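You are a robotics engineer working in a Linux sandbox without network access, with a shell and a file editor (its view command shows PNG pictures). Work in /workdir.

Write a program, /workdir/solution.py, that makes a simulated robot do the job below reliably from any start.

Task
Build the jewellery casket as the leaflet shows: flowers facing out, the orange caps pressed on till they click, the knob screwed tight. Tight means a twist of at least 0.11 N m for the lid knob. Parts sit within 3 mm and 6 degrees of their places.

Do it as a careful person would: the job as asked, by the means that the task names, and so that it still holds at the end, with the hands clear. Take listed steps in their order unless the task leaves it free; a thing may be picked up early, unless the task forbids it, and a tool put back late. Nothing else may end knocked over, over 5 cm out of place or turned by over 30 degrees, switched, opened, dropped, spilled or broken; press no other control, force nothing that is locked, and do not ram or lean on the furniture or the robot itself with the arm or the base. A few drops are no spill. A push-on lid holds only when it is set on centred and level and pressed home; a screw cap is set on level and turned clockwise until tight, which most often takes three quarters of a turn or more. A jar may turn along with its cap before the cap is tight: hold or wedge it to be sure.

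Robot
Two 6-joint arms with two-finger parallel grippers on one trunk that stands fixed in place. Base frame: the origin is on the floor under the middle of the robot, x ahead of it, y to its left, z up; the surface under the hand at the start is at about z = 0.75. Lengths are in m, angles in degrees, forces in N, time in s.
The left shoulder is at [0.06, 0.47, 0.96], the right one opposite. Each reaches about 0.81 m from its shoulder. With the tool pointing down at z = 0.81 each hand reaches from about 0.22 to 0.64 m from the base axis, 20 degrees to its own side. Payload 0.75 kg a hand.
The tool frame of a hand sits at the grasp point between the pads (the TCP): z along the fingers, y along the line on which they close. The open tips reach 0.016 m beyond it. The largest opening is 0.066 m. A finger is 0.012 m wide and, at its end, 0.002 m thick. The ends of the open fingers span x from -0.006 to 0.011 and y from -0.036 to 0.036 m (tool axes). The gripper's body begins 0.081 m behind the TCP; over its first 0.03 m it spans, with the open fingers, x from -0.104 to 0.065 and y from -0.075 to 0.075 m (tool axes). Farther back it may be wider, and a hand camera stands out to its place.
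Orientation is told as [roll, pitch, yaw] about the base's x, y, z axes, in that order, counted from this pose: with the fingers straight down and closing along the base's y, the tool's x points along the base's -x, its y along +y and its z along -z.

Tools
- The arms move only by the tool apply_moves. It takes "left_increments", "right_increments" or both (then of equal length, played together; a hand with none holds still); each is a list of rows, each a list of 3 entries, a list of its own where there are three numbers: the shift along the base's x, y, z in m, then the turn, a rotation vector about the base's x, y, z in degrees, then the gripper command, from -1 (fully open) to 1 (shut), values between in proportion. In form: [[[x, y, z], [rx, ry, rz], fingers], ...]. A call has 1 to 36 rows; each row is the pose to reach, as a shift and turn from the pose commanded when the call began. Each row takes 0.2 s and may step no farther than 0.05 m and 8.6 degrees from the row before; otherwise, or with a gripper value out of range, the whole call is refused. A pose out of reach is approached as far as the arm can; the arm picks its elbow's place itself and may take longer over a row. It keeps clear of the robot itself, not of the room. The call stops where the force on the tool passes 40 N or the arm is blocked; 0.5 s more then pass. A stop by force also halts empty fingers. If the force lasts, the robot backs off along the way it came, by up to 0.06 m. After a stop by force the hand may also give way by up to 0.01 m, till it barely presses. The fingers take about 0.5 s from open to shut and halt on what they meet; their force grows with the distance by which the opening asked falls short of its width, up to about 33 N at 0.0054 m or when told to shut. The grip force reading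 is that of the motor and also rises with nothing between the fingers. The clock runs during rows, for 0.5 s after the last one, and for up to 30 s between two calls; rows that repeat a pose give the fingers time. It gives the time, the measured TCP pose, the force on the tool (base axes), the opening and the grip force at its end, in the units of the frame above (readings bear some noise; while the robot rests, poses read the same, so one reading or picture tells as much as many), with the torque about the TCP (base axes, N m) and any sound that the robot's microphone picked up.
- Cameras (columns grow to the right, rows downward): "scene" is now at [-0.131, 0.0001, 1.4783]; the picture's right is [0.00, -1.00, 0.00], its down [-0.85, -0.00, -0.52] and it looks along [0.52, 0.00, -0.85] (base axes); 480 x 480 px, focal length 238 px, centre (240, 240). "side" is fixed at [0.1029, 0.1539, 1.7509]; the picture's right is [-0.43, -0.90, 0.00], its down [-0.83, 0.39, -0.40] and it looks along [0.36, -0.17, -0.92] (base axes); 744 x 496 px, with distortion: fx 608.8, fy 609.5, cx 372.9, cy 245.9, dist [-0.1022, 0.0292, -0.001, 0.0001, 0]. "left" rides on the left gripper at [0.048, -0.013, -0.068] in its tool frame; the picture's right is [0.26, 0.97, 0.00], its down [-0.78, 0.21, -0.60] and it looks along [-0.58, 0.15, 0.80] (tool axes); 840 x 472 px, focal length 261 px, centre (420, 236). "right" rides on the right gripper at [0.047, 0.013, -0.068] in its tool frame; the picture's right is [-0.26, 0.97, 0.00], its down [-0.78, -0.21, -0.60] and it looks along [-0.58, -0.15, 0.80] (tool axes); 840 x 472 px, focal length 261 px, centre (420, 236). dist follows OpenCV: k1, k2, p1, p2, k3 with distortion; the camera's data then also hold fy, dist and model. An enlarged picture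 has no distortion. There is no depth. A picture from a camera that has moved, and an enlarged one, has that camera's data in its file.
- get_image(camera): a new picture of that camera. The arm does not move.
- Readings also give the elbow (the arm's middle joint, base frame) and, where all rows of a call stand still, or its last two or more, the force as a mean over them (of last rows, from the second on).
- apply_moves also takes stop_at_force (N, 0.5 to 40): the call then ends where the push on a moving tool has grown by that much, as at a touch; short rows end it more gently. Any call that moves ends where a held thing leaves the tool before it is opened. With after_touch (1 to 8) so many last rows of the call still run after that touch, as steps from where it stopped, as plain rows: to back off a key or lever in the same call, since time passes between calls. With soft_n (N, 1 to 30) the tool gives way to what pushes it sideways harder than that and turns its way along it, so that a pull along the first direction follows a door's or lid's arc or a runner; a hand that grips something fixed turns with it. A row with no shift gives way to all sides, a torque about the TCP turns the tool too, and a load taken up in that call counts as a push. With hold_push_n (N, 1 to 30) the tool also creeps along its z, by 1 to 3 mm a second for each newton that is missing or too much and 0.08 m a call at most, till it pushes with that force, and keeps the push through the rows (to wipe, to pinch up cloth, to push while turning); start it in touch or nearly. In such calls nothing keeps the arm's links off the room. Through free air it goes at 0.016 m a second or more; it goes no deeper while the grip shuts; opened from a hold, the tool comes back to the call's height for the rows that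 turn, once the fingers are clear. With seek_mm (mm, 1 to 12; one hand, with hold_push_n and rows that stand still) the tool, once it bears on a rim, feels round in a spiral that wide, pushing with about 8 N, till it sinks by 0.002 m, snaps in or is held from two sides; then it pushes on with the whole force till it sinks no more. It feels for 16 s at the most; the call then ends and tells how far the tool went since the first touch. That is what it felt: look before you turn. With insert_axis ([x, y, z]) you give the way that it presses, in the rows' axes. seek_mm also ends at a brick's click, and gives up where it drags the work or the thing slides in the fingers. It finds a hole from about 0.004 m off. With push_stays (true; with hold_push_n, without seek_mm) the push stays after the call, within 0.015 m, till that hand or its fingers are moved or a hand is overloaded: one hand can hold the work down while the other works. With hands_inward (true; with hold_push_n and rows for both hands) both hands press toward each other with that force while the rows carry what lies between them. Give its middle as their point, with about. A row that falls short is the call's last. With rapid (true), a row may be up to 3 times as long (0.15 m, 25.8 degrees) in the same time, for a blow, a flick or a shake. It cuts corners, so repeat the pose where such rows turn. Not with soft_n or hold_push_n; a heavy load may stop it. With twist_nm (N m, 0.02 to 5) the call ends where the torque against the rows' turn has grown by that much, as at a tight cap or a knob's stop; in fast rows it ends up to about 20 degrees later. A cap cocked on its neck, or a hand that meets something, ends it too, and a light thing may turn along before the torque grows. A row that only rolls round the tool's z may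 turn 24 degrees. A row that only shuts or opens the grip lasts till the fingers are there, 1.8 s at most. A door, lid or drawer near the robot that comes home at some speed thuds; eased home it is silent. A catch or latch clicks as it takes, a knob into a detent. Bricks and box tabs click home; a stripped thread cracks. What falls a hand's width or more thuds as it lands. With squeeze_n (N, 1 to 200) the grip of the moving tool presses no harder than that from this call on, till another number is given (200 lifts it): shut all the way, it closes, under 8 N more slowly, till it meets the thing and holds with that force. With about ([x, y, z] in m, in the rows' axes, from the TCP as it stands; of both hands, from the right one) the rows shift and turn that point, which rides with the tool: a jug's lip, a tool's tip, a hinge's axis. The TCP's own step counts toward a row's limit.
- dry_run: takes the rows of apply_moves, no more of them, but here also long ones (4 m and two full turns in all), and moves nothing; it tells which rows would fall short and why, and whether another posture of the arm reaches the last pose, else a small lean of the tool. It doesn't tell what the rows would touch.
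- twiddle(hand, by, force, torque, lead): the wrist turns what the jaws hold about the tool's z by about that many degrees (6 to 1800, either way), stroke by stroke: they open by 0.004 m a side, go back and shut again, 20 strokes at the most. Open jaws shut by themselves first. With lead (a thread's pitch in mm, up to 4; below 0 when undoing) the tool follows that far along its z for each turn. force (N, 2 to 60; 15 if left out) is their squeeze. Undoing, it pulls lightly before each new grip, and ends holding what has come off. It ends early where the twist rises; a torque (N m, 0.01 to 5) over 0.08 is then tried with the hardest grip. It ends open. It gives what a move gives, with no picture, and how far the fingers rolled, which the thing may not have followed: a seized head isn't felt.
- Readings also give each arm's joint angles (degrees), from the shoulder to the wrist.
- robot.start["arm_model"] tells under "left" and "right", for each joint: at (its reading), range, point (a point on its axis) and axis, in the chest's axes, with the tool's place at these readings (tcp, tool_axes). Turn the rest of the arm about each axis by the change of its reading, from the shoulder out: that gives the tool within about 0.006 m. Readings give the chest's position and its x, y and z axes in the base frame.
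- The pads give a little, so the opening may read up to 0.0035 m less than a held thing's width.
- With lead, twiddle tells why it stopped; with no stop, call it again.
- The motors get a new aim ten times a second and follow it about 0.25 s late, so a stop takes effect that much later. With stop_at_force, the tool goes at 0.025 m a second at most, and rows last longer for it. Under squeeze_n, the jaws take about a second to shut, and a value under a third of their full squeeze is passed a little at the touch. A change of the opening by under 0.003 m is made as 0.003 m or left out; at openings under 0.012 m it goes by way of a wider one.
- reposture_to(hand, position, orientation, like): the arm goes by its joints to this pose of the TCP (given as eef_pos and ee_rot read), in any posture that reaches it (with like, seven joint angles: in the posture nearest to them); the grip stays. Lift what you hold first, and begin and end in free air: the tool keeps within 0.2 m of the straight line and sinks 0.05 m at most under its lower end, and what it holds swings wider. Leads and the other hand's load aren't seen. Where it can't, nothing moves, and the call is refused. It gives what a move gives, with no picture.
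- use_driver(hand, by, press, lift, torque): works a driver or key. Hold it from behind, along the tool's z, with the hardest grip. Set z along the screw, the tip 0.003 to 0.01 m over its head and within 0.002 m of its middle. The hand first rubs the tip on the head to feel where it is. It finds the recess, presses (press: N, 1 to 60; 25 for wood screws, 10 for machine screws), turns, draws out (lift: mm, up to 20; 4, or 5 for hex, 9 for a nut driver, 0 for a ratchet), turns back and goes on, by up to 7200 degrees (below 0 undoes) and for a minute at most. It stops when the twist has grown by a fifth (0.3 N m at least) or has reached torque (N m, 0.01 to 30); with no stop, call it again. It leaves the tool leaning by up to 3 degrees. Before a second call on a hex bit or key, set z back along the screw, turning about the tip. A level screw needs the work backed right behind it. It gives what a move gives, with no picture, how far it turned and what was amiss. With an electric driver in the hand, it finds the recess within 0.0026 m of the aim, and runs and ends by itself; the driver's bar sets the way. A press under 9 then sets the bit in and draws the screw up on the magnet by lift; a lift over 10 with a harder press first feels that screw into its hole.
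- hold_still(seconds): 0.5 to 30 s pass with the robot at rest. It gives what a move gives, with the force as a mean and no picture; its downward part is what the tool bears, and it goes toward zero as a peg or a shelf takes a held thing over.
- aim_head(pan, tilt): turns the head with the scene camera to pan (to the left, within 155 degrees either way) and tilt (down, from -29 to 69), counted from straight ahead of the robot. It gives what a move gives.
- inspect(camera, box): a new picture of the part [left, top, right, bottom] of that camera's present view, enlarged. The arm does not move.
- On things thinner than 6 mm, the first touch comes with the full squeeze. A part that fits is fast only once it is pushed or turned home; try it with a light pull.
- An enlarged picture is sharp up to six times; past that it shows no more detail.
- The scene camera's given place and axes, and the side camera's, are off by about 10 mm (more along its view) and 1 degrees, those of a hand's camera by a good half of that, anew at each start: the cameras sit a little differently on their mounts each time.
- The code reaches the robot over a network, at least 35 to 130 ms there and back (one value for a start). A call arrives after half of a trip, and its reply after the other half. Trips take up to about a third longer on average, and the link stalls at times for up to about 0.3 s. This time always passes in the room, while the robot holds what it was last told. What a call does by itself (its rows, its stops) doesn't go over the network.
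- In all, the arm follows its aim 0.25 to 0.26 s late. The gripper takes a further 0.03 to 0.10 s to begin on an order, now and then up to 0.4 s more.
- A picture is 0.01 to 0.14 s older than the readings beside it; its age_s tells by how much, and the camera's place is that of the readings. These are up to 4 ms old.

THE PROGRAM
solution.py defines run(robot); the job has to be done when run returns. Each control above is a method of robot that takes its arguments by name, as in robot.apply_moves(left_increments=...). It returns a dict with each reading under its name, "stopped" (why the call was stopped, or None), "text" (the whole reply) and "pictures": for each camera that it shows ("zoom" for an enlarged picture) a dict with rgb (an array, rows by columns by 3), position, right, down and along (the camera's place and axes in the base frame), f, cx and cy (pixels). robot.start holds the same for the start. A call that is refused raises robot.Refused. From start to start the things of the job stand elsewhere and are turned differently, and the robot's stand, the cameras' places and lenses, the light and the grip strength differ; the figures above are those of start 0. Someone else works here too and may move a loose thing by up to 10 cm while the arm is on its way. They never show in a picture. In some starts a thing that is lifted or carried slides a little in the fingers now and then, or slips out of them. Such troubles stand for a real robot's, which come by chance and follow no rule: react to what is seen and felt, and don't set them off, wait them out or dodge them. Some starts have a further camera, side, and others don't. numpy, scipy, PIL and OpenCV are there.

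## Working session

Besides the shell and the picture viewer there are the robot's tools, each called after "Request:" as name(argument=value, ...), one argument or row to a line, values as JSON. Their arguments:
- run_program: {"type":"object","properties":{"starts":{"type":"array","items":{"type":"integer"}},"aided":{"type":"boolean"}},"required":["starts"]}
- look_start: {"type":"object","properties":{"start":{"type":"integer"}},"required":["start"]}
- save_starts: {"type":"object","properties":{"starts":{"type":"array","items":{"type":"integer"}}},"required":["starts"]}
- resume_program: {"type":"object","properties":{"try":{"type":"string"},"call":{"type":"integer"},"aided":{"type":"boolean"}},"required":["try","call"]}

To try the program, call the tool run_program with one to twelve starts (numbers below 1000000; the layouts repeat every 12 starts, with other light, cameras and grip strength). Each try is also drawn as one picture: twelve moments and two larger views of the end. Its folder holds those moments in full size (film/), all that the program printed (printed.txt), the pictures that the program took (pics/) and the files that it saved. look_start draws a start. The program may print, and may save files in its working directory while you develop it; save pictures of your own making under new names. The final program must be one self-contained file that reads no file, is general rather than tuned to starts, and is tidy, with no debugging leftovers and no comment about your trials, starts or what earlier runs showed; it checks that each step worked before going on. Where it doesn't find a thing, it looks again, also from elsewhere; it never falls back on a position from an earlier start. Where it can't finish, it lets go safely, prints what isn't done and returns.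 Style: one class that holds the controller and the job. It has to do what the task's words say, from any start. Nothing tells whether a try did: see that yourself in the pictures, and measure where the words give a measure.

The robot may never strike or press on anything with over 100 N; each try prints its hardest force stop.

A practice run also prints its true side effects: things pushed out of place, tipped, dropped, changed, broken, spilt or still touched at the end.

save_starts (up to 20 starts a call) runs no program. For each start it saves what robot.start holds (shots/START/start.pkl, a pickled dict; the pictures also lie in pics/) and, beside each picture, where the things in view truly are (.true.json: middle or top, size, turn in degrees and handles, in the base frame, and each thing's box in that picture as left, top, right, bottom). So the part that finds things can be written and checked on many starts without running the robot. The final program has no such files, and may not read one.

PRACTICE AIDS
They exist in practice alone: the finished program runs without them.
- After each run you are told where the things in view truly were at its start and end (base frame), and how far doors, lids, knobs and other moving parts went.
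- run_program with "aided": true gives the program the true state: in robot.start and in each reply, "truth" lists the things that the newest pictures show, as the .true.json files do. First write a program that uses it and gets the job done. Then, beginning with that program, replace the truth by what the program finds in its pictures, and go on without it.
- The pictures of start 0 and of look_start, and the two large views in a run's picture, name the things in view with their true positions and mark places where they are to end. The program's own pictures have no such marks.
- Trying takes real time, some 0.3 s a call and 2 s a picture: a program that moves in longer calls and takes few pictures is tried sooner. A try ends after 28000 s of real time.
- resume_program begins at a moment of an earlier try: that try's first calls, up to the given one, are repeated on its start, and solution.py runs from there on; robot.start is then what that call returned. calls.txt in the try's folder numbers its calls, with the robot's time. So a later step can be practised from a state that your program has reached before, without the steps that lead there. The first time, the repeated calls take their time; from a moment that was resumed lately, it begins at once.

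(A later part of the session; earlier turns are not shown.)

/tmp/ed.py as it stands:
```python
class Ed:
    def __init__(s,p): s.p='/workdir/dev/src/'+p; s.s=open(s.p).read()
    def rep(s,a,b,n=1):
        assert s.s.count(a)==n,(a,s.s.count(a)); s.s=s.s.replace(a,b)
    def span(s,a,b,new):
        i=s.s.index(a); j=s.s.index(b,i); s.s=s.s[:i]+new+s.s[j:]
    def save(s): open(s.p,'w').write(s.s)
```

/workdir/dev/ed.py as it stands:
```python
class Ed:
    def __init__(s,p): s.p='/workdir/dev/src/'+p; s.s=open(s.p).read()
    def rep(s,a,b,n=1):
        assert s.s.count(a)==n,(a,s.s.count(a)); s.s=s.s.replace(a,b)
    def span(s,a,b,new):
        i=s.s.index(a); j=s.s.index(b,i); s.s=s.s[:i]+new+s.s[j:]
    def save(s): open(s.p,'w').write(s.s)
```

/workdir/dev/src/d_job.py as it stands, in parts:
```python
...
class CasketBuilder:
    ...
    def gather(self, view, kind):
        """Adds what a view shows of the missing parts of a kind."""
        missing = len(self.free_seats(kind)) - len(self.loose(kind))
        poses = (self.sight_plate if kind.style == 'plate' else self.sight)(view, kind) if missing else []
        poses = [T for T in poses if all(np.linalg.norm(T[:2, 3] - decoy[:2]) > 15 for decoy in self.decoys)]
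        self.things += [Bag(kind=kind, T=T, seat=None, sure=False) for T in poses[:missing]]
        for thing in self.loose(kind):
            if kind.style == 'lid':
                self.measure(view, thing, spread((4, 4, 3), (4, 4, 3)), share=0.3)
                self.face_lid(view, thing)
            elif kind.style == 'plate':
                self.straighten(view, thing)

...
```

```bash
cd /workdir/dev; sed -n 561,812p src/d_job.py
```

```text
    def park(self, arm):
        rest = np.array([25 * arm.side, -35, 125, 0, 85, 0])
        if arm.aim is None:
            self.restart(arm, chain(rest)[6])
        elif np.abs(self.joints(arm) - rest).max() > 8:
            self.travel(arm, rest)

    def visit(self, arm, T, opening=None):
        """Brings the tool to T from wherever it is, with the other arm out of the way."""
        self.park(self.arms[arm.side > 0])
        self.travel(arm, self.angles(arm, T), opening)

    def grip(self, arm, opening):
        arm.opening = min(opening, OPEN)
        self.read(self.robot.apply_moves(**{arm.name + '_increments': [[[0, 0, 0], [0, 0, 0], 1 - 2 * arm.opening / OPEN]] * 2}))

    def easiest(self, arm, tools, costs, balls, room, but=None):
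        """The index of the tool pose that suits the arm best and leaves so much room round the balls, or None."""
        costs, solids = costs + self.strain(arm, tools), self.scenery(but) + SURROUNDINGS
        return next((k for k in np.argsort(costs) if np.isfinite(costs[k]) and clearance(carry_balls(tools[k], balls), solids) > room), None)

    def watch(self, arm, point, distance, way=Z):
        """Brings the hand to where its camera sees the point, if possible along the way or against it. Tells whether it could."""
        tools = np.array([pinch(point, 0, yaw, lean) @ pose((-15, 0, 16 - distance)) for yaw in range(0, 360, 20) for lean in range(-30, 61, 10)])
        k = self.easiest(arm, tools, 12 * (1 - np.abs(unit(point - (tools @ arm.mount)[:, :3, 3]) @ way)), self.bulk(arm, OPEN), 18)
        if k is not None:
            self.visit(arm, tools[k], OPEN)
        return k is not None

    # Planning

    def grip_costs(self, arm, kind):
        """What speaks against each grip of a part, the more if the hand's camera cannot see a plate's near end or would touch it."""
        if kind.style != 'plate':
            return kind.costs
        view = Bag(f=261, c=np.array([420, 236]), up=Z)
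        ends = [carry(inv(G @ arm.mount), [(0, np.sign(G[1, 0]) * kind.half, z) for z in (0, kind.height)]) for G in kind.grips]
        uv = project(view, np.vstack(ends))
        hidden = (uv[:, 1] < 12) | (cast(view, moved(finger_solids(5), inv(arm.mount)), uv + [0, 10])[1] >= 0)
        camera = hand_balls(OPEN, arm.mount[:3, 3])[:1]
        touching = [clearance(carry_balls(G, camera), kind.solids) < 2 for G in kind.grips]
        return np.where(touching, np.inf, kind.costs + hidden.reshape(-1, 2) @ [2.5, 0.7])

    def spots(self, thing):
        """Poses on the board in which the thing could be set down to be taken up anew."""
        kind, solids = thing.kind, self.scenery(thing)[1:]
        tilts = [(0, 0, 0), *kind.tilts] if kind.style == 'barrel' or self.place(thing)[2, 2] < 0.9 else [(0, 0, 0)]
        turned = [grounded(kind, pose(turn=Z * yaw) @ pose(turn=tilt) @ pose(-Z * kind.height / 2)) for tilt in tilts for yaw in range(0, 360, 30)]
        poses = [pose((x, y, 0)) @ T for x in (-165, -135, -105) for y in range(-270, 151, 35) for T in turned]
        return [T for T in poses if carry(T, kind.corners)[:, 0].min() > -195 and clearance(carry_balls(T, kind.balls), solids) > 14]

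    def stances(self, kind, poses, seated):
        """All ways in which an arm can hold a part at the poses and on its way down to them, as far as its reach and the table allow."""
        big = hand_balls(OPEN, self.arms[0].mount[:3, 3])
        big = big[big[:, 3] > 14]
        upward = np.einsum('pi,gij->pgj', poses[:, 2], kind.grips)
        askew = np.r_[0.75 if kind.style == 'plate' else 0.3, [0.2] * (len(poses) - 1)]
        at, grip = np.nonzero((upward[..., 2] < -0.45) & (np.abs(upward[..., 1]) < askew[:, None]))
        clear = (upward[at, grip, :3] @ big[:, :3].T + upward[at, grip, 3:] - big[:, 3]).min(1) > TABLE
        at, grip = at[clear], grip[clear]
        tools = poses[at] @ kind.grips[grip]
        raised = lifted(tools, 30)
        for k in np.flatnonzero(seated[at] & (kind.style == 'plate')):
            G = kind.grips[grip[k]]
            raised[k] = poses[at[k]] @ slanted(kind, np.sign(G[1, 0]), RIM + 10, SLANT) @ G
        cost = np.array([self.strain(arm, tools) + self.strain(arm, raised) + self.grip_costs(arm, kind)[grip] for arm in self.arms]) / 2
        arm, k = np.nonzero(np.isfinite(cost))
        return Bag(arm=arm, at=at[k], tool=tools[k], cost=cost[arm, k], hold=2 * kind.classes[grip[k]] + arm)

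    def plan(self, thing, seat, spots=()):
        """The next leg on a thing's best way to its seat, if need be over spots where it is put down and taken anew.

        A plate may be let go a little above its seat, to slide the rest of the way.
        """
        kind = thing.kind
        turns = (0, 180) if kind.style == 'plate' and not kind.painted else (0,)
        goals = [(seat @ pose(turn=Z * turn), drop) for turn in turns for drop in ((0, 5, 10) if kind.style == 'plate' else (0,))]
        poses = np.array([thing.T] + [lifted(self.target(kind, S), drop) for S, drop in goals] + list(spots))
        tolls = np.r_[np.inf, [drop / 3 for _, drop in goals], [3] * len(spots)]
        is_goal = (np.arange(len(poses)) > 0) & (np.arange(len(poses)) <= len(goals))
        ways = self.stances(kind, poses, is_goal)
        solids = moved(BOARD[:1] + SURROUNDINGS[:1], pose(-4 * Z)) + self.scenery(thing)[1:] + SURROUNDINGS[1:]
        balls = [{size: np.vstack([hand_balls(size + more, arm.mount[:3, 3]) for more in (0, 14)]) for size in (kind.width, kind.height)}
                 for arm in self.arms]
        checked = set()
        while True:
            value = np.where(is_goal, 0, np.inf)
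            for _ in range(4 if len(spots) else 1):
                arrive = ways.cost + (value + tolls)[ways.at]
                leave = ways.cost + least(ways.hold, arrive, 2 * len(kind.grips))[ways.hold]
                value = np.where(is_goal, 0, least(ways.at, leave, len(poses)))
            if not np.isfinite(value[0]):
                return None
            route, here = [], 0
            while not is_goal[here] and len(route) < 8:
                route.append(np.where(ways.at == here, leave, np.inf).argmin())
                route.append(np.where(ways.hold == ways.hold[route[-1]], arrive, np.inf).argmin())
                here = ways.at[route[-1]]
            if checked.issuperset(route):
                grip, stop = inv(thing.T) @ ways.tool[route[0]], ways.at[route[1]]
                S, drop = goals[stop - 1] if is_goal[stop] else (None, 0)
                to = ways.tool[route[1]] @ inv(grip)
                return Bag(thing=thing, arm=self.arms[ways.arm[route[0]]], grip=grip, to=to, drop=drop, cost=value[0],
                           girth=girth(kind, grip), seat=None if S is None else S @ inv(poses[stop]) @ to)
            for k in set(route) - checked:
                size = girth(kind, inv(poses[ways.at[k]]) @ ways.tool[k])
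                room = clearance(carry_balls(ways.tool[k], balls[ways.arm[k]][size]), solids)
                ways.cost[k] += np.inf if room < 1.5 else (max(6 - room, 0) / 3) ** 2
                checked.add(k)

    def best_leg(self, kind, seat):
        legs = [leg for leg in (self.plan(thing, seat) for thing in self.loose(kind)) if leg]
        if min([leg.cost for leg in legs], default=np.inf) > 5:
            legs = [leg for leg in (self.plan(thing, seat, self.spots(thing)) for thing in self.loose(kind)) if leg]
        return min(legs, key=lambda leg: leg.cost, default=None)

    # Handling

    @staticmethod
    def holds(arm, size):
        return max(size - 5.5, 1.5) < arm.gap < size + 3

    def over(self, thing, T):
        """The tool's pose T raised until the fingers are well above the thing."""
        top = carry(self.place(thing), thing.kind.corners)[:, 2].max()
        return lifted(T, max(45, top + 27 - carry(T, (3, 0, 16.5))[2]))

    def raise_load(self, arm):
        """Lifts the held thing straight up, out of the frame if it is in it."""
        corners = carry(self.place(arm.load), arm.load.kind.corners)
        inside = (np.abs(corners.mean(0)[:2]) < [65, 90]).all()
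        self.move(arm, lifted(self.tool(arm), max(28, inside * (RIM + 35 - corners[:, 2].min()))), speed=7, free=False)
        self.check_grip(arm)

    def pick(self, leg):
        """Takes a thing up, unless it turns out to lie otherwise than the leg was planned for. Tells whether it did."""
        arm, thing, kind, planned = leg.arm, leg.thing, leg.thing.kind, leg.thing.T
        self.visit(arm, self.over(thing, planned @ leg.grip), OPEN)
        self.locate(arm, thing)
        if kind.style == 'barrel':
            if not thing.sure:
                if self.watch(arm, self.middle(thing), 70, thing.T[:3, 2]):
                    self.locate(arm, thing)
                return False
            thing.T = thing.T @ pose(turn=Z * twist(inv(thing.T) @ planned)[5])
        if np.linalg.norm(self.middle(thing) - carry(planned, Z * kind.height / 2)) > 8 or (planned * thing.T).sum(0)[:3].min() < 0.99:
            return False
        self.move(arm, lifted(thing.T @ leg.grip, 24), opening=leg.girth + 24)
        turn = (0.2, 0.5, 0.5) if thing.sure and kind.style != 'lid' else 1
        if not self.measure(self.look(arm, thing), thing, spread((1, 1, 0.6), turn)):
            self.lose(thing)
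        self.move(arm, lifted(thing.T @ leg.grip, 8), opening=leg.girth + 14)
        self.settle(arm, thing.T @ leg.grip, speed=4)
        self.grip(arm, SHUT)
        arm.load, arm.leg, thing.T = thing, leg, inv(self.tool(arm)) @ thing.T
        self.check_grip(arm)
        thing.T = leg.held = squared(kind, thing.T)
        self.raise_load(arm)
        return True

    def release(self, arm, seat=None):
        thing = arm.load
        T = self.place(thing)
        thing.T, thing.seat, thing.sure, thing.arm, arm.load = T if seat is None else inv(self.frame()) @ T, seat, seat is None, arm, None
        self.grip(arm, arm.leg.girth + 14)
        self.move(arm, self.over(thing, self.tool(arm)), speed=10)

    def check_grip(self, arm):
        """Raises a setback if the load is gone; one that slips out right over its seat may have fallen into it."""
        thing = arm.load
        if thing is None or self.holds(arm, arm.leg.girth):
            return
        seat = arm.leg.seat
        if seat is not None and np.linalg.norm((self.place(thing) - self.frame() @ seat)[:2, 3]) < 6:
            self.release(arm, seat)
            raise Setback(f'the {thing.kind.name} has slipped')
        self.release(arm)
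        self.lose(thing)

    def see_load(self, arm, close=False):
        """Looks how the held thing lies in the fingers and, if close, where its seat is. Tells whether the thing was seen.

        The hand sees a plate edge on, so it takes the head's view to tell how that has slid.
        """
        view, thing, kind = self.look(arm, close=close), arm.load, arm.load.kind
        self.check_grip(arm)
        if close and kind.host:
            self.measure(view, self.host(kind), spread((0.5, 0.7, 0.2), (0.2, 1, 0.3)))
        middle, cant = carry(self.place(thing), Z * kind.height / 2), 0.4 if kind.style == 'plate' else 2
        slides = [spread((shift, 0.2, shift), (cant, turn, cant), inv(thing.T) @ PADS) for shift, turn in ((1, 2.5), (4, 10), (8, 25))]
        if kind.style == 'barrel':
            view = self.enlarge(view, middle, 1.2 * kind.width)
        outside = self.glance(arm, middle) if kind.style == 'plate' else None
        found = outside and self.measure(outside, thing, *[cov + spread(0.5, 0.2) for cov in slides], share=0.55)
        thing.T = squared(kind, thing.T)
        return bool(self.measure(view, thing, *([found.cov + slides[0] / 16] if found else slides)) or found)

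    def check_load(self, arm):
        name = arm.load.kind.name
        if not self.see_load(arm, True):
            raise Setback(f'the {name} is not seen in the hand')
        slide = twist(inv(PADS) @ arm.load.T @ inv(arm.leg.held) @ PADS)
        if np.linalg.norm(slide[:3]) > 8 or np.linalg.norm(slide[3:]) > 15:
            raise Setback(f'the {name} has slid too far in the fingers')

    def steer(self, arm, T, **more):
        """Moves the held thing to T."""
        return self.move(arm, T @ inv(arm.load.T), **more)

    def sway(self, arm, T, step, force):
        """Aims the held thing at T and works the step's point to and fro along its ways, about its pivot if it has one."""
        q = self.angles(arm, T @ inv(arm.load.T))
        poses, local = chain(q), inv(self.base(arm)) @ T
        lever = levers(poses, carry(local, step.point)) - (0 if step.pivot is None else levers(poses, carry(local, step.pivot)))
        phase, path = np.arange(1, 10) * np.pi / 3, np.tile(q, (11, 1))
        for way, swings in zip(step.ways, (np.sin(phase), np.cos(phase))):
            torque = lever @ local[:3, :3] @ way
            give = torque / STIFFNESS * [1, 0, 0, 1, 1, 1]
            stroke = 0.4 + force * (0.3 + np.radians(torque / STIFFNESS @ torque))
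            path[:9] += np.outer(swings * np.minimum(np.linspace(3, 0.4, 9), 1), give * stroke / np.radians(give @ torque))
        self.play(arm, path, free=False)

    def lower(self, arm, T, step, stride=2.0, patience=3):
        """Lowers the held thing to T, watching the step's point, in strides too short to press hard. Tells whether it got there."""
        stalls = 0
        for _ in range(40):
            left = carry(self.place(arm.load), step.point)[2] - carry(T, step.point)[2]
            self.check_grip(arm)
            if left < 0.7 or stalls > patience:
                return left < 0.7
            aim = lifted(T, max(left - (2.0 if stalls else stride), -0.3))
            if stalls:
                self.sway(arm, aim, step, 1.1 * stalls)
            else:
                self.steer(arm, aim, speed=3, hold=3, free=False)
            gained = left - carry(self.place(arm.load), step.point)[2] + carry(T, step.point)[2]
            stalls = 0 if gained > 0.4 * min(left, 2.0 if stalls else stride) else stalls + 1
        return False

    def line_up(self, arm, T, points, height, within):
        """Brings the held thing down to so high over T, with the points on it within so much (its x and y) of their places."""
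        for k in range(5):
            miss = (carry(self.place(arm.load), points) - carry(T, points)) @ T[:3, :3]
            over = miss[:, 2].min()
            if (np.abs(miss[:, :2]) < np.add(within, 0.1 * k)).all() and over < height + 2.2:
                return
            self.steer(arm, lifted(T, height + max(over - height - 3, 0) / 2), speed=4, hold=3)

    def enter(self, arm, seat, mouth, within, *steps):
        """Leads the held thing into an opening that it meets at the pose mouth, and on by the steps; all count from the seat."""
        kind, points = arm.load.kind, [step.point for step in steps]
```

```bash
cd /workdir/dev; cat src/a_shapes.py src/b_parts.py
```

```text
"""Builds the jewellery casket with two soft arms, guided by models of the parts that are fitted to the pictures.

Lengths are in mm and angles in degrees. Poses are 4 x 4 matrices; unless said otherwise they are in the board's axes,
whose origin lies on the board under the middle of the jig, with y along the board and z up.
"""
from collections import Counter
from contextlib import suppress
from itertools import product
from types import SimpleNamespace as Bag

import cv2
import numpy as np
from scipy.spatial.transform import Rotation

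GREY, WALNUT, WOOD, BLUE, GREEN = (140, 142, 140), (102, 76, 60), (180, 155, 116), (70, 62, 140), (75, 150, 90)
RED, ORANGE, YELLOW, BRASS, BLACK = (195, 35, 50), (225, 80, 45), (215, 200, 55), (130, 105, 40), (42, 42, 42)
OPPONENT = np.array([[0.15, 0.15, 0.15], [1, -1, 0], [0, 0.8, -0.8]], np.float32)
X, Y, Z = np.eye(3)
DOWN = np.diag([-1.0, 1, -1, 1])


# Poses

def pose(place=(0, 0, 0), turn=(0, 0, 0)):
    T = np.eye(4)
    T[:3, :3], T[:3, 3] = cv2.Rodrigues(np.radians(np.array(turn, float)))[0], place
    return T


def axes(place, x, z):
    return np.vstack([np.column_stack([x, np.cross(z, x), z, place]), [0, 0, 0, 1]])


def inv(T):
    return np.linalg.inv(T)


def twist(T):
    return np.r_[T[:3, 3], Rotation.from_matrix(T[:3, :3]).as_rotvec(degrees=True)]


def untwist(t):
    return pose(t[:3], t[3:])


def carry(T, points):
    return np.asarray(points) @ T[:3, :3].T + T[:3, 3]


def about(point, turn):
    return pose(point) @ pose(turn=turn) @ pose(-np.asarray(point))


def along(place, axis):
    """A pose whose z is the axis and whose y is level."""
    return pose(place, Z * np.degrees(np.arctan2(axis[1], axis[0]))) @ pose(turn=Y * np.degrees(np.arccos(np.clip(axis[2], -1, 1))))


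def blend(A, B, share):
    return pose((B - A)[:3, 3] * share) @ A @ pose(turn=twist(inv(A) @ B)[3:] * share)


def steps(A, B, shift, turn):
    """How many steps of so much shift and turn lead from one pose to another."""
    return int(np.ceil(max(np.linalg.norm((B - A)[:3, 3]) / shift, np.linalg.norm(twist(inv(A) @ B)[3:]) / turn, 1)))


def between(A, B, shift, turn):
    count = steps(A, B, shift, turn)
    return [blend(A, B, k / count) for k in range(1, count + 1)]


def spread(shift, turn, T=np.eye(4)):
    """The covariance of a body's twist that is unsure by so much along and about the axes of T (a pose in the body)."""
    R, (x, y, z) = T[:3, :3], T[:3, 3]
    lever = np.radians([[0, -z, y], [z, 0, -x], [-y, x, 0]]) @ R
    A = np.block([[R, lever], [np.zeros((3, 3)), R]])
    return A @ np.diag(np.r_[np.ones(3) * shift, np.ones(3) * turn] ** 2) @ A.T


def unit(v):
    return v / np.maximum(np.linalg.norm(v, axis=-1, keepdims=True), 1e-12)


# Convex solids

def circle(count):
    return np.array([(np.cos(a), np.sin(a), 0) for a in np.arange(count) * 2 * np.pi / count])


def loft(rings, colour, doubt, bevel=0.4, smooth=False, paint=None):
    """A convex solid through rings of corners. Its edges lie within doubt of the real ones."""
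    rings = np.asarray(rings, float)
    m, n = rings.shape[:2]
    corners, ahead = rings.reshape(-1, 3), np.roll(rings, -1, 1)
    normals = np.vstack([np.cross(ahead[1:] - rings[:-1], rings[1:] - ahead[:-1]).reshape(-1, 3), np.cross(rings, ahead).sum(1)[[0, -1]]])
    anchors = np.vstack([corners[:-n], corners[[0, -1]]])
    normals = unit(normals) * np.sign(((anchors - corners.mean(0)) * normals).sum(1))[:, None]
    i = np.arange(m * n)
    j = i - i % n + (i + 1) % n
    sides = (m - 1) * n
    edges = np.vstack([np.c_[i, j, np.where(i < n, sides, i - n), np.where(i < sides, i, sides + 1)], np.c_[j, j + n, i, j][:sides]])
    colours = np.tile(np.array(colour, float), (len(normals), 1))
    for face, tint in (paint or {}).items():
        colours[face] = tint
    return Bag(corners=corners, normals=normals, offsets=(normals * anchors).sum(1), edges=edges, colours=colours,
               doubt=doubt, bevel=0 if smooth else bevel, smooth=smooth)


def box(xs, ys, zs, colour, doubt, **more):
    (x0, x1), (y0, y1) = sorted(xs), sorted(ys)
    return loft([[(x0, y1, z), (x0, y0, z), (x1, y0, z), (x1, y1, z)] for z in zs], colour, doubt, **more)


def lathe(profile, colour, doubt, sides=20, **more):
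    return loft([r * circle(sides) + z * Z for r, z in profile], colour, doubt, smooth=True, **more)


def moved(solids, T):
    out = []
    for s in solids:
        normals = s.normals @ T[:3, :3].T
        out.append(Bag(**{**vars(s), 'corners': carry(T, s.corners), 'normals': normals, 'offsets': s.offsets + normals @ T[:3, 3]}))
    return out


def clearance(balls, solids):
    """The least distance between balls (x, y, z, radius) and solids, or somewhat less."""
    normals, offsets = np.vstack([s.normals for s in solids]), np.concatenate([s.offsets for s in solids])
    firsts = np.cumsum([0] + [len(s.offsets) for s in solids[:-1]])
    return (np.maximum.reduceat(balls[:, :3] @ normals.T - offsets, firsts, 1).min(1) - balls[:, 3]).min()


# The kit. A plate's axes start at the middle of its lower edge, with y along it and its flowers toward -x.

FLOOR, RAIL, CROSS, SHELF, RIM, TABLE = 10, 15, 31, 52, 61, -8
WOOD_TINT, TIGHT, SLANT = (38, 12, 0.2), 0.25, 8.5
CORNERS = [(50, -75), (50, 75), (-50, 75), (-50, -75)]


def frame_solids():
    solids = [box((-62, 62), (-87, 87), (0, FLOOR), WALNUT, 0.1, bevel=1.6)]
    for corner in CORNERS:
        sx, sy = np.sign(corner)
        for xs, ys in (((46, 58), (71, 83)), ((42, 47), (67, 72)), ((53, 58), (67, 71)), ((42, 46), (78, 83))):
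            solids.append(box(sx * np.array(xs), sy * np.array(ys), (FLOOR, RIM), WALNUT, 0.1))
        solids += moved([lathe([(2.55, RIM), (2.55, 66.7), (1.5, 68.8)], WOOD, 0.1, 12)], pose((*corner, 0)))
    return solids + [box((3 * s, 7 * s), ys, (FLOOR, RAIL), WALNUT, 0.1) for s in (-1, 1) for ys in ((-62, -34), (-16, 16), (34, 62))]


def board_solids():
    strips = [((63.5 * s, 69.8 * s), (-20, 20), (0, 4.5)) for s in (-1, 1)] + [((-20, 20), (88.5 * s, 94.8 * s), (0, 4.5)) for s in (-1, 1)]
    strips += [((x + 3 * s, x + 9 * s), (y - 35, y + 35), (0, 9.6)) for _, x, y in RACKS for s in (-1, 1)]
    strips += [((-172, -93), (y - 4, y + 4), (0, 10)) for y in (183, 267)]
    return [box((-200, 110), (-370, 370), (TABLE, 0), GREY, 1)] + [box(*strip, WOOD, 0.5) for strip in strips]


def pinch(point, bite, yaw, lean):
    """The tool's pose that has the point between its pads, bite from their tips; it leans so that its camera is on top."""
    return pose(point, Z * yaw) @ pose(turn=Y * lean) @ DOWN @ pose((-3.2, 0, bite - 16.5))


def make_kind(name, style, solids, balls, width, grips, seats, tint, spins=(0,), tilts=(), host=None, **more):
    """grips: tool poses with their costs; spins: turns about z that leave the part the same; tilts: how else it may be put down."""
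    corners = np.vstack([s.corners for s in solids])
    return Bag(name=name, style=style, solids=solids, balls=np.array(balls), width=width, seats=seats, tint=tint, tilts=tilts, host=host,
               corners=corners, half=corners[:, 1].max(), height=corners[:, 2].max(), costs=np.tile([cost for _, cost in grips], len(spins)),
               grips=np.array([pose(turn=Z * spin) @ G for spin in spins for G, _ in grips]), classes=np.tile(range(len(grips)), len(spins)), **more)


def plate(name, pieces, holds, seats, face=WOOD, tint=WOOD_TINT, host=None):
    """A plate is held by its upper edge; one that lies flat is taken across its width and stood on its end first."""
    solids = [box((-2.5, 2.5), ys, zs, WOOD, 0.1, paint={0: face}) for ys, zs in pieces]
    half, height = np.max(pieces, (0, 2))
    grips = [(pinch((0, y, height - depth), 0, yaw, lean), (lean / 30) ** 2 + (y / 40) ** 2 + (17 - depth) / 6)
             for yaw, lean, y, depth in product((-90, 90), range(-55, 56, 5), holds, (17, 11))]
    grips += [(pose((0, y, height / 2), Y * side) @ pinch(Z * (4.9 * np.sin(np.radians(abs(lean))) - 3), 0, yaw, lean), (lean / 45) ** 2 + (y / 30) ** 2)
              for side, yaw, lean, y in product((-90, 90), (-90, 90), range(-30, 61, 15), holds)]
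    balls = [(0, y, z, 2.5) for y in np.linspace(2.5 - half, half - 2.5, 15) for z in (2.5, height / 2, height - 2.5)]
    return make_kind(name, 'plate', solids, balls, 5, grips, seats, tint, tilts=[90 * X, -90 * X, 90 * Y, -90 * Y], host=host, painted=face != WOOD)


def barrel(name, profile, colour, tint, bore, pin, bite, seats, host=None):
    radius, middle = profile[1][0], profile[-1][1] / 2
    grips = [(pinch((0, 0, middle), bite, 0, lean), ((lean - 5) / 35) ** 2) for lean in range(-150, 151, 10)]
    return make_kind(name, 'barrel', [lathe(profile, colour, 0.12, 24)], [(0, 0, middle, radius + 1)], 2 * radius, grips, seats, tint,
                     range(0, 360, 15), [10 * Y, 90 * Y, 100 * Y], host, bore=bore, pin=pin, rim=profile[0][0])


def lid():
    ring = [(46.5, 59.5), (34.5, 71.5), (-34.5, 71.5), (-46.5, 59.5), (-46.5, -59.5), (-34.5, -71.5), (34.5, -71.5), (46.5, -59.5)]
    solids = [loft([[(x, y, z) for x, y in ring] for z in (0, 5)], RED, 0.1), lathe([(7.5, 5), (7.5, 17)], RED, 0.2, paint={-1: BRASS}),
              lathe([(3, 17), (3, 23.2), (2.1, 24)], BRASS, 0.3, 10)]
    grips = [(pinch((0, 0, 10), 0, yaw, lean), ((lean - 10) / 30) ** 2) for yaw in range(0, 360, 10) for lean in range(-40, 46, 5)]
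    balls = [(x, y, 4, 4) for x in np.linspace(-42, 42, 7) for y in np.linspace(-67, 67, 11)]
    return make_kind('lid', 'lid', solids, balls, 15, grips, [pose((0, 0, SHELF))], (-5, 9, 0.45))


RACKS = [('long panel', 15, 225), ('long panel', 70, 225), ('short panel', 10, -175), ('short panel', 70, -175),
         ('long divider', -40, 225), ('short divider', 10, -300), ('short divider', 70, -300)]
KINDS = {kind.name: kind for kind in (
    plate('long panel', [((-70.4, 70.4), (0, 50.8))], range(-48, 49, 12),
          [pose((50, 0, FLOOR), 180 * Z), pose((-50, 0, FLOOR))], BLUE, (242, 22, 0.25)),
    plate('short panel', [((-45.4, 45.4), (0, 50.8))], range(-27, 28, 9),
          [pose((0, 75, FLOOR), -90 * Z), pose((0, -75, FLOOR), 90 * Z)], GREEN, (128, 28, 0.25)),
    plate('long divider', [((-71.5, 71.5), (0, 21))] + [(ys, (21, 41.8)) for ys in ((-71.5, -28), (-22, 22), (28, 71.5))],
          (-45, -8, 0, 8, 45), [pose((0, 0, FLOOR))]),
    plate('short divider', [((-46.4, 46.4), (21, 41.8)), ((-46.4, -3), (0, 21)), ((3, 46.4), (0, 21))],
          (-30, -25, -20, -15, 15, 20, 25, 30), [pose((0, 25, FLOOR), 90 * Z), pose((0, -25, FLOOR), 90 * Z)], host='long divider'),
    barrel('cap', [(6.8, 0), (8, 3), (8, 11), (6, 16.1)], ORANGE, (11, 9, 0.57), 2.6, 8, 2.5,
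           [pose((x, y, RIM)) for x, y in CORNERS]),
    lid(),
    barrel('knob', [(9, 0), (13, 5), (13, 15), (10, 20)], YELLOW, (57, 13, 0.35), 3.1, 7, 3,
           [pose((0, 0, SHELF + 17))], host='lid'))}
FRAME, BOARD = frame_solids(), board_solids()
SURROUNDINGS = [box((-260, 600), (-900, 900), (-100, TABLE), GREY, 9),
                loft([[(105, y, TABLE), (400, y, TABLE), (400, y, 260), (300, y, 260)] for y in (-165, 225)], GREY, 9),
                box((180, 600), (-900, 900), (TABLE, 70), GREY, 9)]


# The robot. Joint angles run from the waist to the wrist's roll, each counted about +z or +y of the upright arm.

JOINTS = [(Z, (0, 0, 0)), (Y, (59.55, 0, 300)), (Y, (0, 0, 300)), (Z, (0, 0, 0)), (Y, (0, 0, 0)), (Z, (0, 0, 199.8))]
STIFFNESS = np.radians([100, 265, 400, 65, 180, 60]) * 1000
FRICTION = np.array([0.14, 0.53, 0.13, 0.08, 0.17, 0.12])
MIDWAY, LEEWAY = np.array([(0, -5, 104, 0, 68, 0), (120, 73.5, 76, 130, 53, 167)])
OPEN, SHUT, PADS = 66, 0, pose((3, 0, 13))


def chain(q):
    """The poses of the six joints and of the tool, from the shoulder."""
    T, poses = np.eye(4), []
    for angle, (axis, link) in zip(q, JOINTS):
        poses.append(T @ pose(turn=axis * angle))
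        T = poses[-1].copy()
        T[:3, 3] += T[:3, :3] @ link
    return poses + [T]


def solve(T):
    """The joint angles for tool poses from the shoulder, and how far the wrist has to reach."""
    x, y, z = np.moveaxis(T[..., :3, 3] - 199.8 * T[..., :3, 2], -1, 0)
    upper, kink = np.hypot(59.55, 300), np.arctan2(59.55, 300)
    waist, reach = np.arctan2(y, x), np.sqrt(x * x + y * y + z * z)
    bend = np.arccos(np.clip((reach ** 2 - upper ** 2 - 300 ** 2) / (600 * upper), -1, 1))
    shoulder = np.arctan2(np.hypot(x, y), z) - np.arctan2(300 * np.sin(bend), upper + 300 * np.cos(bend)) - kink
    c, s, cw, sw = (f(a)[..., None] for a in (shoulder + bend + kink, waist) for f in (np.cos, np.sin))
    out, across, up = cw * T[..., 0, :] + sw * T[..., 1, :], cw * T[..., 1, :] - sw * T[..., 0, :], T[..., 2, :]
    under, ahead = c * out - s * up, s * out + c * up
    wrist = np.arctan2(across[..., 2], under[..., 2]), np.arccos(np.clip(ahead[..., 2], -1, 1)), np.arctan2(ahead[..., 1], -ahead[..., 0])
    return np.degrees(np.stack([waist, shoulder, bend + kink, *wrist], -1)), reach


def strain(T, offsets):
    """How ill tool poses from the shoulder suit an arm whose joints are off by so much; infinite where it cannot work in them."""
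    q, reach = solve(T)
    q = q - offsets
    cost = (np.maximum(reach - 540, 0) / 30) ** 2 + ((np.maximum([45, 40] - q[..., [2, 4]], 0) / [5, 15]) ** 2).sum(-1)
    x, _, z = np.moveaxis(T[..., :3, 3] - 199.8 * T[..., :3, 2], -1, 0)
    off_trunk = np.hypot(np.maximum(x + 5, 0), np.maximum(z + 60, 0)) > 130
    able = off_trunk & (reach > 200) & (np.abs(q - MIDWAY) < LEEWAY).all(-1)
    return np.where(able, cost + (q[..., 3] / 120) ** 2 + (q[..., 5] / 250) ** 2, np.inf)


def levers(poses, point):
    """The torque on each joint for each newton at the point."""
    joints = np.array(poses[:6])
    return np.cross([T[:3, :3] @ axis for T, (axis, _) in zip(poses, JOINTS)], point - joints[:, :3, 3])


def sag(q):
    """How far the joints give under the arm's own weight."""
    poses, torque = chain(q), np.zeros(6)
    for joint, point, weight in ((1, (30, 0, 150), 14), (2, (0, 0, 150), 3.3), (5, (-8, 0, 85), 8)):
        torque[:joint + 1] -= levers(poses, carry(poses[joint], point))[:joint + 1, 2] * weight
    return torque / STIFFNESS


def finger_solids(gap):
    """The fingers' wedges and rounded knuckles, then their carriages, in the tool's axes."""
    wedge = [(8.1, 16.5), (21.1, -48), (-25.1, -48), (-1.7, 16.5)]
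    knuckle = [(16.75 + 10.3 * np.cos(a), -48.75 + 10.3 * np.sin(a)) for a in np.arange(16) * np.pi / 8]
    shapes = [(wedge, ((0, 0.101), (1.9, 0.439)), 0.2), (knuckle, ((7.5, 0), (26.85, 0)), 0.4),
              ([(19, -48), (19, -81), (-22, -81), (-26, -48)], ((7, 0), (27, 0)), 1)]
    return [loft([[(x, side * (gap / 2 + y + slope * (16.5 - z)), z) for x, z in shape] for y, slope in faces], BLACK, doubt, bevel=0)
            for shape, faces, doubt in shapes for side in (-1, 1)]


def arm_solids(q, gap, lens):
    """The hand and the forearm, generously, from the shoulder."""
    rough = [box((-26, 34), (-80, 80), (-108, -75), BLACK, 9), box((-118, 0), (-30, 30), (-138, -87), BLACK, 9),
             box(*(lens + [5, 0, -7] + np.array([[-26], [26]])).T, BLACK, 9), lathe([(52, -250), (45, -90)], BLACK, 9, 8)]
    poses = chain(q)
    return moved(finger_solids(gap) + rough, poses[6]) + moved([lathe([(45, -30), (45, 320)], BLACK, 9, 8)], poses[2])


def hand_balls(gap, lens):
    """Balls that fill the hand, in the tool's axes."""
    balls = [(*(lens + [5, 0, -7]), 17), (-12, 0, -112, 34), (0, 0, -160, 38), (0, 0, -200, 48)]
    balls += [(x, y, -90, 15) for x in (-8, 16) for y in range(-65, 66, 26)] + [(x, y, z, 19) for x, z in ((-97, -108), (-75, -117)) for y in (-9, 9)]
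    for side in (-1, 1):
        balls.append((0, side * (gap / 2 + 17), -66, 25))
        for back in (1, 5, 10, 16, 24, 33, 43, 54, 65):
            r = 0.95 + 0.17 * back
            balls += [(x, side * (gap / 2 + 0.1 * back + r), 16.5 - back, r) for x in np.linspace(r - 1.7 - 0.37 * back, 8.1 + 0.28 * back - r, 3)]
    return np.array(balls)


def carry_balls(T, balls):
    return np.c_[carry(T, balls[:, :3]), balls[:, 3]]


def ease(t):
    t = np.clip(t, 0, 1)
    return t * t * (3 - 2 * t)


def lifted(T, height):
    return pose(height * Z) @ T


def grounded(kind, T):
    """The pose raised or lowered until the part touches the board."""
    return lifted(T, -carry(T, kind.corners)[:, 2].min())


def upright(T):
    return T[2, 2] > 0.99 and abs(T[2, 3]) < 5


def slanted(kind, end, height, slant=0, inward=0):
    """A plate's pose from its seat, with the lower corner at that end so high and so far inward, and the other higher by slant."""
    return pose((0, -end * inward, height - FLOOR)) @ about(Y * end * kind.half, -X * end * np.degrees(slant / kind.half / 2))


def squared(kind, T):
    """The pose of a part in the tool's axes, changed the least so that it lies squarely between the fingers."""
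    axis, kept = (T[:3, np.abs(T[1, :3]).argmax()], Y) if kind.style == 'plate' else (T[:3, 2], X + Z)
    T = about(PADS[:3, 3], np.degrees(np.cross(axis, unit(axis * kept)))) @ T
    return pose(-Y * carry(T, Z * kind.height / 2)[1]) @ T


def girth(kind, grip):
    """How thick a part is between the fingers."""
    return kind.height if kind.style == 'plate' and abs(grip[2, 1]) > 0.5 else kind.width


def least(groups, values, count):
    out = np.full(count, np.inf)
    np.minimum.at(out, groups, values)
    return out


def stage(T, point=(0, 0, 0), ways=(X,), pivot=None):
    """A step of an insertion: the part's pose, the point on it that is watched, and how that is worked to and fro if it sticks."""
    return Bag(T=T, point=np.array(point, float), ways=ways, pivot=pivot)
```

```bash
cd /workdir/dev; cat drop.py dbg.py t40.py; cat build.py
```

```text
"""Practice: the load is dropped on purpose now and then."""
from dbg import *
class Dropper(Debug):
    chance = {'plate': .55, 'barrel': .3, 'lid': .5}; carry = .3; pending = None
    def drop(self, arm):
        self.log('NOTE DROP', arm.load, self.place(arm.load))
        self.grip(arm, arm.leg.girth + 14); self.grip(arm, SHUT); self.check_grip(arm)
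    def pick(self, leg):
        r = super().pick(leg)
        if not hasattr(self, 'dice'): self.dice, self.dropped = np.random.default_rng(int(abs(self.arms[0].mount[:3, 3]).sum() * 1e4)), set()
        key = sum(t.seat is not None for t in self.things)
        if r and key not in self.dropped and self.dice.random() < self.chance[leg.thing.kind.style]:
            self.dropped.add(key)
            if self.dice.random() < self.carry: self.pending = self.dice.uniform(.2, .8)
            else:
                self.move(leg.arm, pose(self.dice.normal(0, 2.5, 3) * [1, 1, 0]) @ self.tool(leg.arm)); self.drop(leg.arm)
        return r
    def play(self, arm, path, *a, **k):
        if self.pending and arm.load and len(path) > 5:
            n, self.pending = int(self.pending * len(path)), None
            super().play(arm, path[:n], *a, **k); self.drop(arm)
        return super().play(arm, path, *a, **k)
def drops(robot, patience=40, limit=1e9, stop=None, resume=None, **more):
    b = Dropper(robot, resume); b.patience = patience; b.robot.limit = limit; vars(b).update(more)
    if stop: b.open_steps = lambda: [k for k in CasketBuilder.open_steps(b) if k.style in stop]
    try: b.work()
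    except Exception:
        b.log(traceback.format_exc()); print(traceback.format_exc()[-120:])
    b.checkpoint()
"""Development harness: logs everything the builder does."""
import sys, os, pickle, time, traceback, copy, shutil
import casket
from casket import *
np.set_printoptions(precision=2, suppress=True, linewidth=220)

def strip(reply, pics=False):
    return {k: v for k, v in reply.items() if pics or k not in ('pictures', 'arm_model')}

class Proxy:
    def __init__(self, robot, log, first=0):
        self._r, self.start, self.Refused, self.n, self.log = robot, robot.start, robot.Refused, first, log
        self.setbacks = 0; self.limit = 1e9; self.clock = 0; self.truth = robot.start.get('truth'); self.last = None; self.calls = open('calls.pkl', 'ab')
    def __getattr__(self, name):
        def call(**kw):
            t0 = time.time()
            try: r = getattr(self._r, name)(**kw)
            except self.Refused as e:
                self.log('REFUSED', name, e); raise
            self.n += 1; self.last = r; r['wall'] = (t0, time.time(), time.process_time())
            self.clock = r.get('clock', self.clock)
            if r.get('truth'): self.truth = r['truth']
            pickle.dump((self.n, name, kw, strip(r)), self.calls); self.calls.flush()
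            if r.get('stopped'): self.log('STOPPED', name, r['stopped'])
            if r.get('heard'): self.log('SOUND', r['heard'])
            return r
        return call

def draw(v, found, path, title='', image=None):
    im = (np.clip((v.image if image is None else image) / 255, 0, 1) ** 0.8 * 255).astype(np.uint8).copy()
    m = found.marks
    if len(m.points):
        uv = project(v, m.points) + (m.normals * m.shift[:, None] if hasattr(m, 'shift') else 0)
        for i, p in enumerate(uv):
            cv2.circle(im, tuple(np.round(p * 16).astype(int)), 14, (0, 255, 0) if hasattr(m, 'trust') and m.trust[i] > .2 else (255, 0, 255), -1, cv2.LINE_AA, 4)
    cv2.putText(im, title, (4, 14), cv2.FONT_HERSHEY_SIMPLEX, 0.45, (255, 255, 0), 1, cv2.LINE_AA)
    if path: cv2.imwrite(path, im[..., ::-1], [cv2.IMWRITE_JPEG_QUALITY, 90])
    return im

def state(b):
    return {k: v for k, v in vars(b).items() if k not in ('robot', 'file', 'depth', 'patience') and not callable(v)}

def patch(b):
    if not hasattr(b, 'heard'):
        b.heard = ''
        for a in b.arms: a.trim[:] = 0
    if not hasattr(b, 'astray'):
        b.astray, b.decoys = False, []
        for a in b.arms: a.leg = None

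def relink(b):
    for t in b.things: t.kind = KINDS.get(t.kind.name, t.kind)

def fmt(x):
    if isinstance(x, np.ndarray): return 'T' + str(twist(x)) if x.shape == (4, 4) else str(x) if x.size < 10 else f'<{x.shape}>'
    if isinstance(x, Bag):
        if hasattr(x, 'kind'): return x.kind.name
        if hasattr(x, 'name'): return x.name
        if hasattr(x, 'image'): return 'view'
        return '{' + ' '.join(f'{k}={fmt(v)}' for k, v in vars(x).items()) + '}'
    if isinstance(x, (list, tuple)): return '[' + ','.join(fmt(v) for v in x) + ']' if len(x) < 7 else f'<{len(x)}>'
    if isinstance(x, (float, np.floating)): return f'{x:.2f}'
    if callable(x): return 'fn'
    return str(x)

class Debug(CasketBuilder):
    depth, patience = 0, 3
    def __init__(self, robot, resume=None):
        self.file = open('log.txt', 'a')
        for d in ('fits', 'looks', 'cp'): os.makedirs(d, exist_ok=True)
        shutil.copy(casket.__file__, 'casket_used.py')
        if resume:
            self.robot = Proxy(robot, self.log, resume[1])
            vars(self).update(pickle.load(open(f'/workdir/runs/{resume[0]}/cp/{resume[1]}.pkl', 'rb'))); relink(self); patch(self)
        else:
            super().__init__(Proxy(robot, self.log))
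    def log(self, *a):
        print(f'{self.robot.n:4d} {self.robot.clock:6.1f}', ' ' * self.depth, *[fmt(x) for x in a], file=self.file, flush=True)
    def checkpoint(self):
        pickle.dump(state(self), open(f'cp/{self.robot.n}.pkl', 'wb')); self.log('CHECKPOINT', self.robot.n)
    def picture(self, camera, region=None):
        v = super().picture(camera, region); self.nfit = 0
        pickle.dump(dict(state=state(self), camera=camera, region=region, reply=self.robot.last, truth=self.robot.truth), open(f'looks/{self.robot.n}.pkl', 'wb'))
        return v
    def fit(self, view, solids, T, cov, others, *a, **k):
        t0 = time.process_time()
        f = super().fit(view, solids, T, cov, others, *a, **k)
        view.nfit = self.nfit = getattr(self, 'nfit', 0) + 1
        txt = f'share {f.share:.2f} n {f.count} d {twist(inv(T) @ f.T)} sd {np.sqrt(np.diag(f.cov))}'
        draw(view, f, f'fits/{self.robot.n}_{view.nfit}.jpg', f'{self.robot.n}_{view.nfit} ' + txt)
        self.log(f'fit{view.nfit}', txt)
        return f
    def look(self, arm, *a, **k):
        v = super().look(arm, *a, **k)
        self.log('look', arm.name, v.located, 'site', self.belief[:4], 'frame', self.belief[4:7], 'off', self.belief[arm.slots])
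        return v
    def play(self, arm, path, *a, **k):
        q0 = self.joints(arm)
        r = super().play(arm, path, *a, **k)
        want, now = self.base(arm) @ chain(path[-1])[6], self.tool(arm)
        H = arm.load.T if arm.load else np.eye(4)
        self.log(f'play {len(path)}', 'at', (now @ H)[:3, 3], 'miss', (now @ H)[:3, 3] - (want @ H)[:3, 3], twist(now @ inv(want))[3:], 'dq', self.joints(arm) - path[-1],
                 'F', np.array(r[arm.name + '_ft_force']).round(0), f'gap {arm.gap:.1f}')
        return r
    def glance(self, arm, point):
        v = super().glance(arm, point); self.log('head', v is not None); return v
    def truths(self):
        site = inv(pose(self.belief[:3], self.belief[3] * Z))
        return [(t['name'], carry(site, np.array(t['centre']) * 1000), t.get('yaw'), t.get('tilt')) for t in self.robot.truth or []]

def traced(name, before=None):
    def wrap(self, *a, **k):
        if before: before(self)
        if name == 'fit_part' and self.robot.clock > self.robot.limit: raise RuntimeError('time limit')
        self.log('>', name, *a, *[f'{n}={fmt(v)}' for n, v in k.items()]); self.depth += 1
        try: r = getattr(CasketBuilder, name)(self, *a, **k)
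        except (Setback, Unfinished) as e:
            if not hasattr(e, 'told'):
                e.told = True; self.log('SETBACK', type(e).__name__, str(e)); self.robot.setbacks += 1
                if self.robot.setbacks > self.patience: self.checkpoint(); raise RuntimeError('too many setbacks')
            raise
        finally: self.depth -= 1
        if r is not None and not isinstance(r, dict): self.log('<', name, r)
        return r
    setattr(Debug, name, wrap)

QUIET = 'nearest straighten guess_plate landmarks glance sweeps read base joints tool frame place solids resting scenery as_view picture fit look play move angles bulk grip_costs spots holds register steer park strain stances loose free_seats host target check_grip plan measure restart visit grip travel easiest over open_steps middle ground holds enlarge sight gather face_lid face_panel best_leg steer'.split()
SAVE = 'fit_part pick slide_in set_down press_on lay_in set_on tighten survey secure'.split()
for name, f in list(vars(CasketBuilder).items()):
    if callable(f) and not name.startswith('_') and name not in QUIET and not isinstance(f, staticmethod):
        traced(name, (lambda s: s.checkpoint()) if name in SAVE else None)

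def main(robot, job, resume=None, patience=3, limit=1e9):
    b = Debug(robot, resume); b.patience = patience; b.robot.limit = limit
    try: job(b)
    except Exception:
        b.log(traceback.format_exc()); print(traceback.format_exc()[-120:])
    b.checkpoint()
"""offline sight_plate on logged surveys after drops"""
from off import *
import re
NAMES={'long panel':'long painted panel','short panel':'short painted panel'}
def case(r,n,name,verbose=False):
    b,d=load(r,n); P=pics(r)
    zs=[]
    for k in P:
        if n<k<n+60:
            z=load(r,k)[1]
            if z['camera']!=d['camera'] : 
                if d['camera']!='scene': break
                continue
            if z['region'] is None and d['camera']!='scene': break
            if z['region']: zs.append(z)
    seq=[load(r,n-1)[1],d] if d['camera']=='scene' else [d]
    class F2(Fake):
        def aim_head(s,**k): return None
        def get_image(s,**k):
            if seq: return seq.pop(0)['reply']
            def off(z): return np.abs(np.array(z['region'])-k['box']).sum()
            z=min(zs,key=off,default=None)
            return z['reply'] if z and off(z)<.9*(k['box'][2]-k['box'][0]) else dict(pictures=dict(zoom=list(d['reply']['pictures'].values())[0]))
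        inspect=get_image
    b.robot=F2(d); kind=KINDS[name]
    b.things=[t for t in b.things if t.sure or t.kind.style!='plate']
    v=b.overview() if d['camera']=='scene' else b.look(armof(b,d))
    ims=[]; of=b.fit
    def fit2(view,*a,**k):
        f=of(view,*a,**k); T=v.T@f.T; G=v.T@a[1]
        if verbose: print('  ',round(f.share,2),f.count,desc(G,kind),desc(T,kind), round(clearance(carry_balls(T, kind.balls), b.scenery() + SURROUNDINGS[:1]),1)); ims.append(draw(view,f,None))
        return f
    b.fit=fit2; t0=time.time(); R=b.sight_plate(v,kind)
    site=inv(pose(b.belief[:3],b.belief[3]*Z)); F=[t for t in d['truth'] if t['name']=='casket frame']; off=carry(site,np.array(F[0]['centre'])*1e3)-[0,0,34.5] if F else 0
    C=[(carry(site,np.array(t['centre'])*1e3)-off,t['tilt']) for t in d['truth'] if t['name']==NAMES.get(name,name)]
    known=[carry(b.place(t),Z*24) for t in b.things if t.kind is kind]
    C=sorted(C,key=lambda c:-min([np.linalg.norm(c[0]-k) for k in known]+[999]))[:1]
    print(r[9:],n,name,'true',*[f'{c[0].round().astype(int)}t{c[1]}' for c in C],'got',*[desc(T,kind) for T in R[:2]],f'{time.time()-t0:.0f}s')
    if ims: sheet(ims,4,.5)
def desc(T,kind): return f"{carry(T,Z*kind.height/2).round().astype(int)}t{np.degrees(np.arccos(np.clip(T[2,2],-1,1))):.0f}".replace('  ',' ').replace('  ',' ').replace('[ ','[')
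if __name__=='__main__':
    if len(sys.argv)>2: case(sys.argv[1],int(sys.argv[2]),sys.argv[3],True)
    else:
        for run in sorted(glob.glob(f'/workdir/runs/{sys.argv[1]}*')):
            armed=False
            for l in open(run+'/log.txt'):
                if 'NOTE DROP' in l or (run.endswith('55') and l.startswith(' 525')): armed=True
                m=re.match(r'\s*(\d+)\s+[\d.]+\s+> sight_plate view (.*)',l)
                if m and armed: armed=False; case(run[14:],int(m.group(1)),m.group(2))
import glob
src=''.join(open(f).read() for f in sorted(glob.glob('/workdir/dev/src/*.py')))
open('/workdir/dev/casket.py','w').write(src)
```

```bash
cd /workdir/dev; cat > /tmp/e1.py <<'EOF'
import sys; sys.path.insert(0,'/workdir/dev')
from ed import Ed
e=Ed('d_job.py')
e.rep("for T in poses[:missing]]","for T in poses[:1 if kind.style == 'plate' else missing]]")
e.save()
EOF
python3 /tmp/e1.py; python3 build.py; (time python3 t9.py 0,1,2,3,4,5,6,7,8,9,10,11) 2>&1 | cut -c1-200 | tail -60
```

```text
0 [536.  50.] Lpan:l0(11)> Lpan:l-35(8)[530,588] Lpan:l-20 Span:r20(7)> Span:r-30(3) Span:r-45(8)> Span:l-15 Ldiv:l35(3) Sdiv:r0(7)> Sdiv:l-25(4) Sdiv:r-20(6)> Sdiv:l-15 cap:l-30 cap:r0/-9(3)> cap:l-1
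1 [536. 100.] Lpan:l-25(5)[561,582] Lpan:l-10 Span:r30(8)> Span:l-30(3) Span:r-45(11)>[588,536] Span:l-5 Ldiv:l-15 Sdiv:r-5(5)> Sdiv:l-15 Sdiv:r-25(6)> Sdiv:l-10 cap:l-40(6) cap:r0/-10(4)> cap:l-20 ca
2 [486. 100.] Lpan:l-15 Lpan:l0 Span:r-15(5)> Span:l-25 Span:r-30(6)> Span:l-0 Ldiv:l15 Sdiv:r0(4)> Sdiv:l-10 Sdiv:r-10(4)> Sdiv:l-5 cap:l-30 cap:l30 cap:l30 cap:r20 lid:l15 knob:r-50/40(19)> knob:l-6
3 [436. 200.] Lpan:l0 Lpan:l0 Span:l15 Span:l-25 Ldiv:l15 Sdiv:r0(4)> Sdiv:l-5 Sdiv:r-10(4)> Sdiv:l-5 cap:l-10 cap:l0 cap:l20 cap:r-10(3)> cap:l0 lid:l10 knob:l10 13s
4 [436.   0.] Lpan:l-20 Lpan:l-5 Span:r0(3)> Span:l-5 Span:r0 Ldiv:l-10 Sdiv:r-15 Sdiv:r-10 cap:r-10 cap:l30 cap:r30 cap:r0 lid:l25 knob:r20 8s
5 [436. 100.] Lpan:l-5 Lpan:l0 Span:l30(4)[581,560] Span:r-20(4)> Span:l-15 Ldiv:l15 Sdiv:r0(4)> Sdiv:l-5 Sdiv:r0(4)> Sdiv:l-5 cap:l-20 cap:l-10 cap:l40(3) cap:r10/0(3)> cap:l0 lid:l5 knob:l-20 14s
6 [486. 100.] Lpan:l-15 Lpan:l0 Span:r-15(5)> Span:l-25 Span:r35(5)> Span:l-0 Ldiv:l15 Sdiv:r0(4)> Sdiv:l-10 Sdiv:r-10(4)> Sdiv:l-5 cap:l30 cap:l40 cap:r0(3)> cap:l-10 cap:r20 lid:l15 knob:r40(3) 19s
7 [436. 150.] Lpan:l0 Lpan:l0 Span:l25 Span:l35(5)[579,488] Ldiv:l15 Sdiv:r0(4)> Sdiv:l-5 Sdiv:r0(4)> Sdiv:l-5 cap:l-10 cap:l-20 cap:l40(4) cap:r30 lid:l10 knob:l0 10s
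8 [486.  50.] Lpan:l-20 Lpan:l-5 Span:r5(5)> Span:r-25 Span:r-25(4)> Span:l-5 Ldiv:l-10 Sdiv:r0(5)> Sdiv:l-15 Sdiv:r0(4)> Sdiv:l-10 cap:l30 cap:l40(3) cap:r30 cap:r10 lid:l25 knob:r40 15s
9 [536.   0.] Lpan:l0(18)> Lpan:l-50d5(14)[492,588] Lpan:l-20 Span:r10(5)> Span:r-20 Span:r30(7)> Span:l-25 Ldiv:l45(6)[448,584] Sdiv:r0(7)> Sdiv:l-25(4) Sdiv:r-25(4) cap:l-40(5)[578,537] cap:r40(3) c
10 [436. 150.] Lpan:l0 Lpan:l0 Span:l25 Span:l35(5)[579,488] Ldiv:l15 Sdiv:r0(4)> Sdiv:l-5 Sdiv:r0(4)> Sdiv:l-5 cap:l-10 cap:l-10 cap:l-20 cap:l-20 lid:l15 knob:r50(4) 11s
11 [486.   0.] Lpan:l0(8)> Lpan:r-35(5) Lpan:l-15 Span:r0(4)> Span:l-10 Span:r0(4)[582,572] Ldiv:l-15 Sdiv:r0(5)> Sdiv:l-15 Sdiv:r-15 cap:l40(3) cap:r30 cap:r20 cap:r-10 lid:l25 knob:r30 13s

real	3m45.848s
user	4m1.351s
sys	0m6.890s
```

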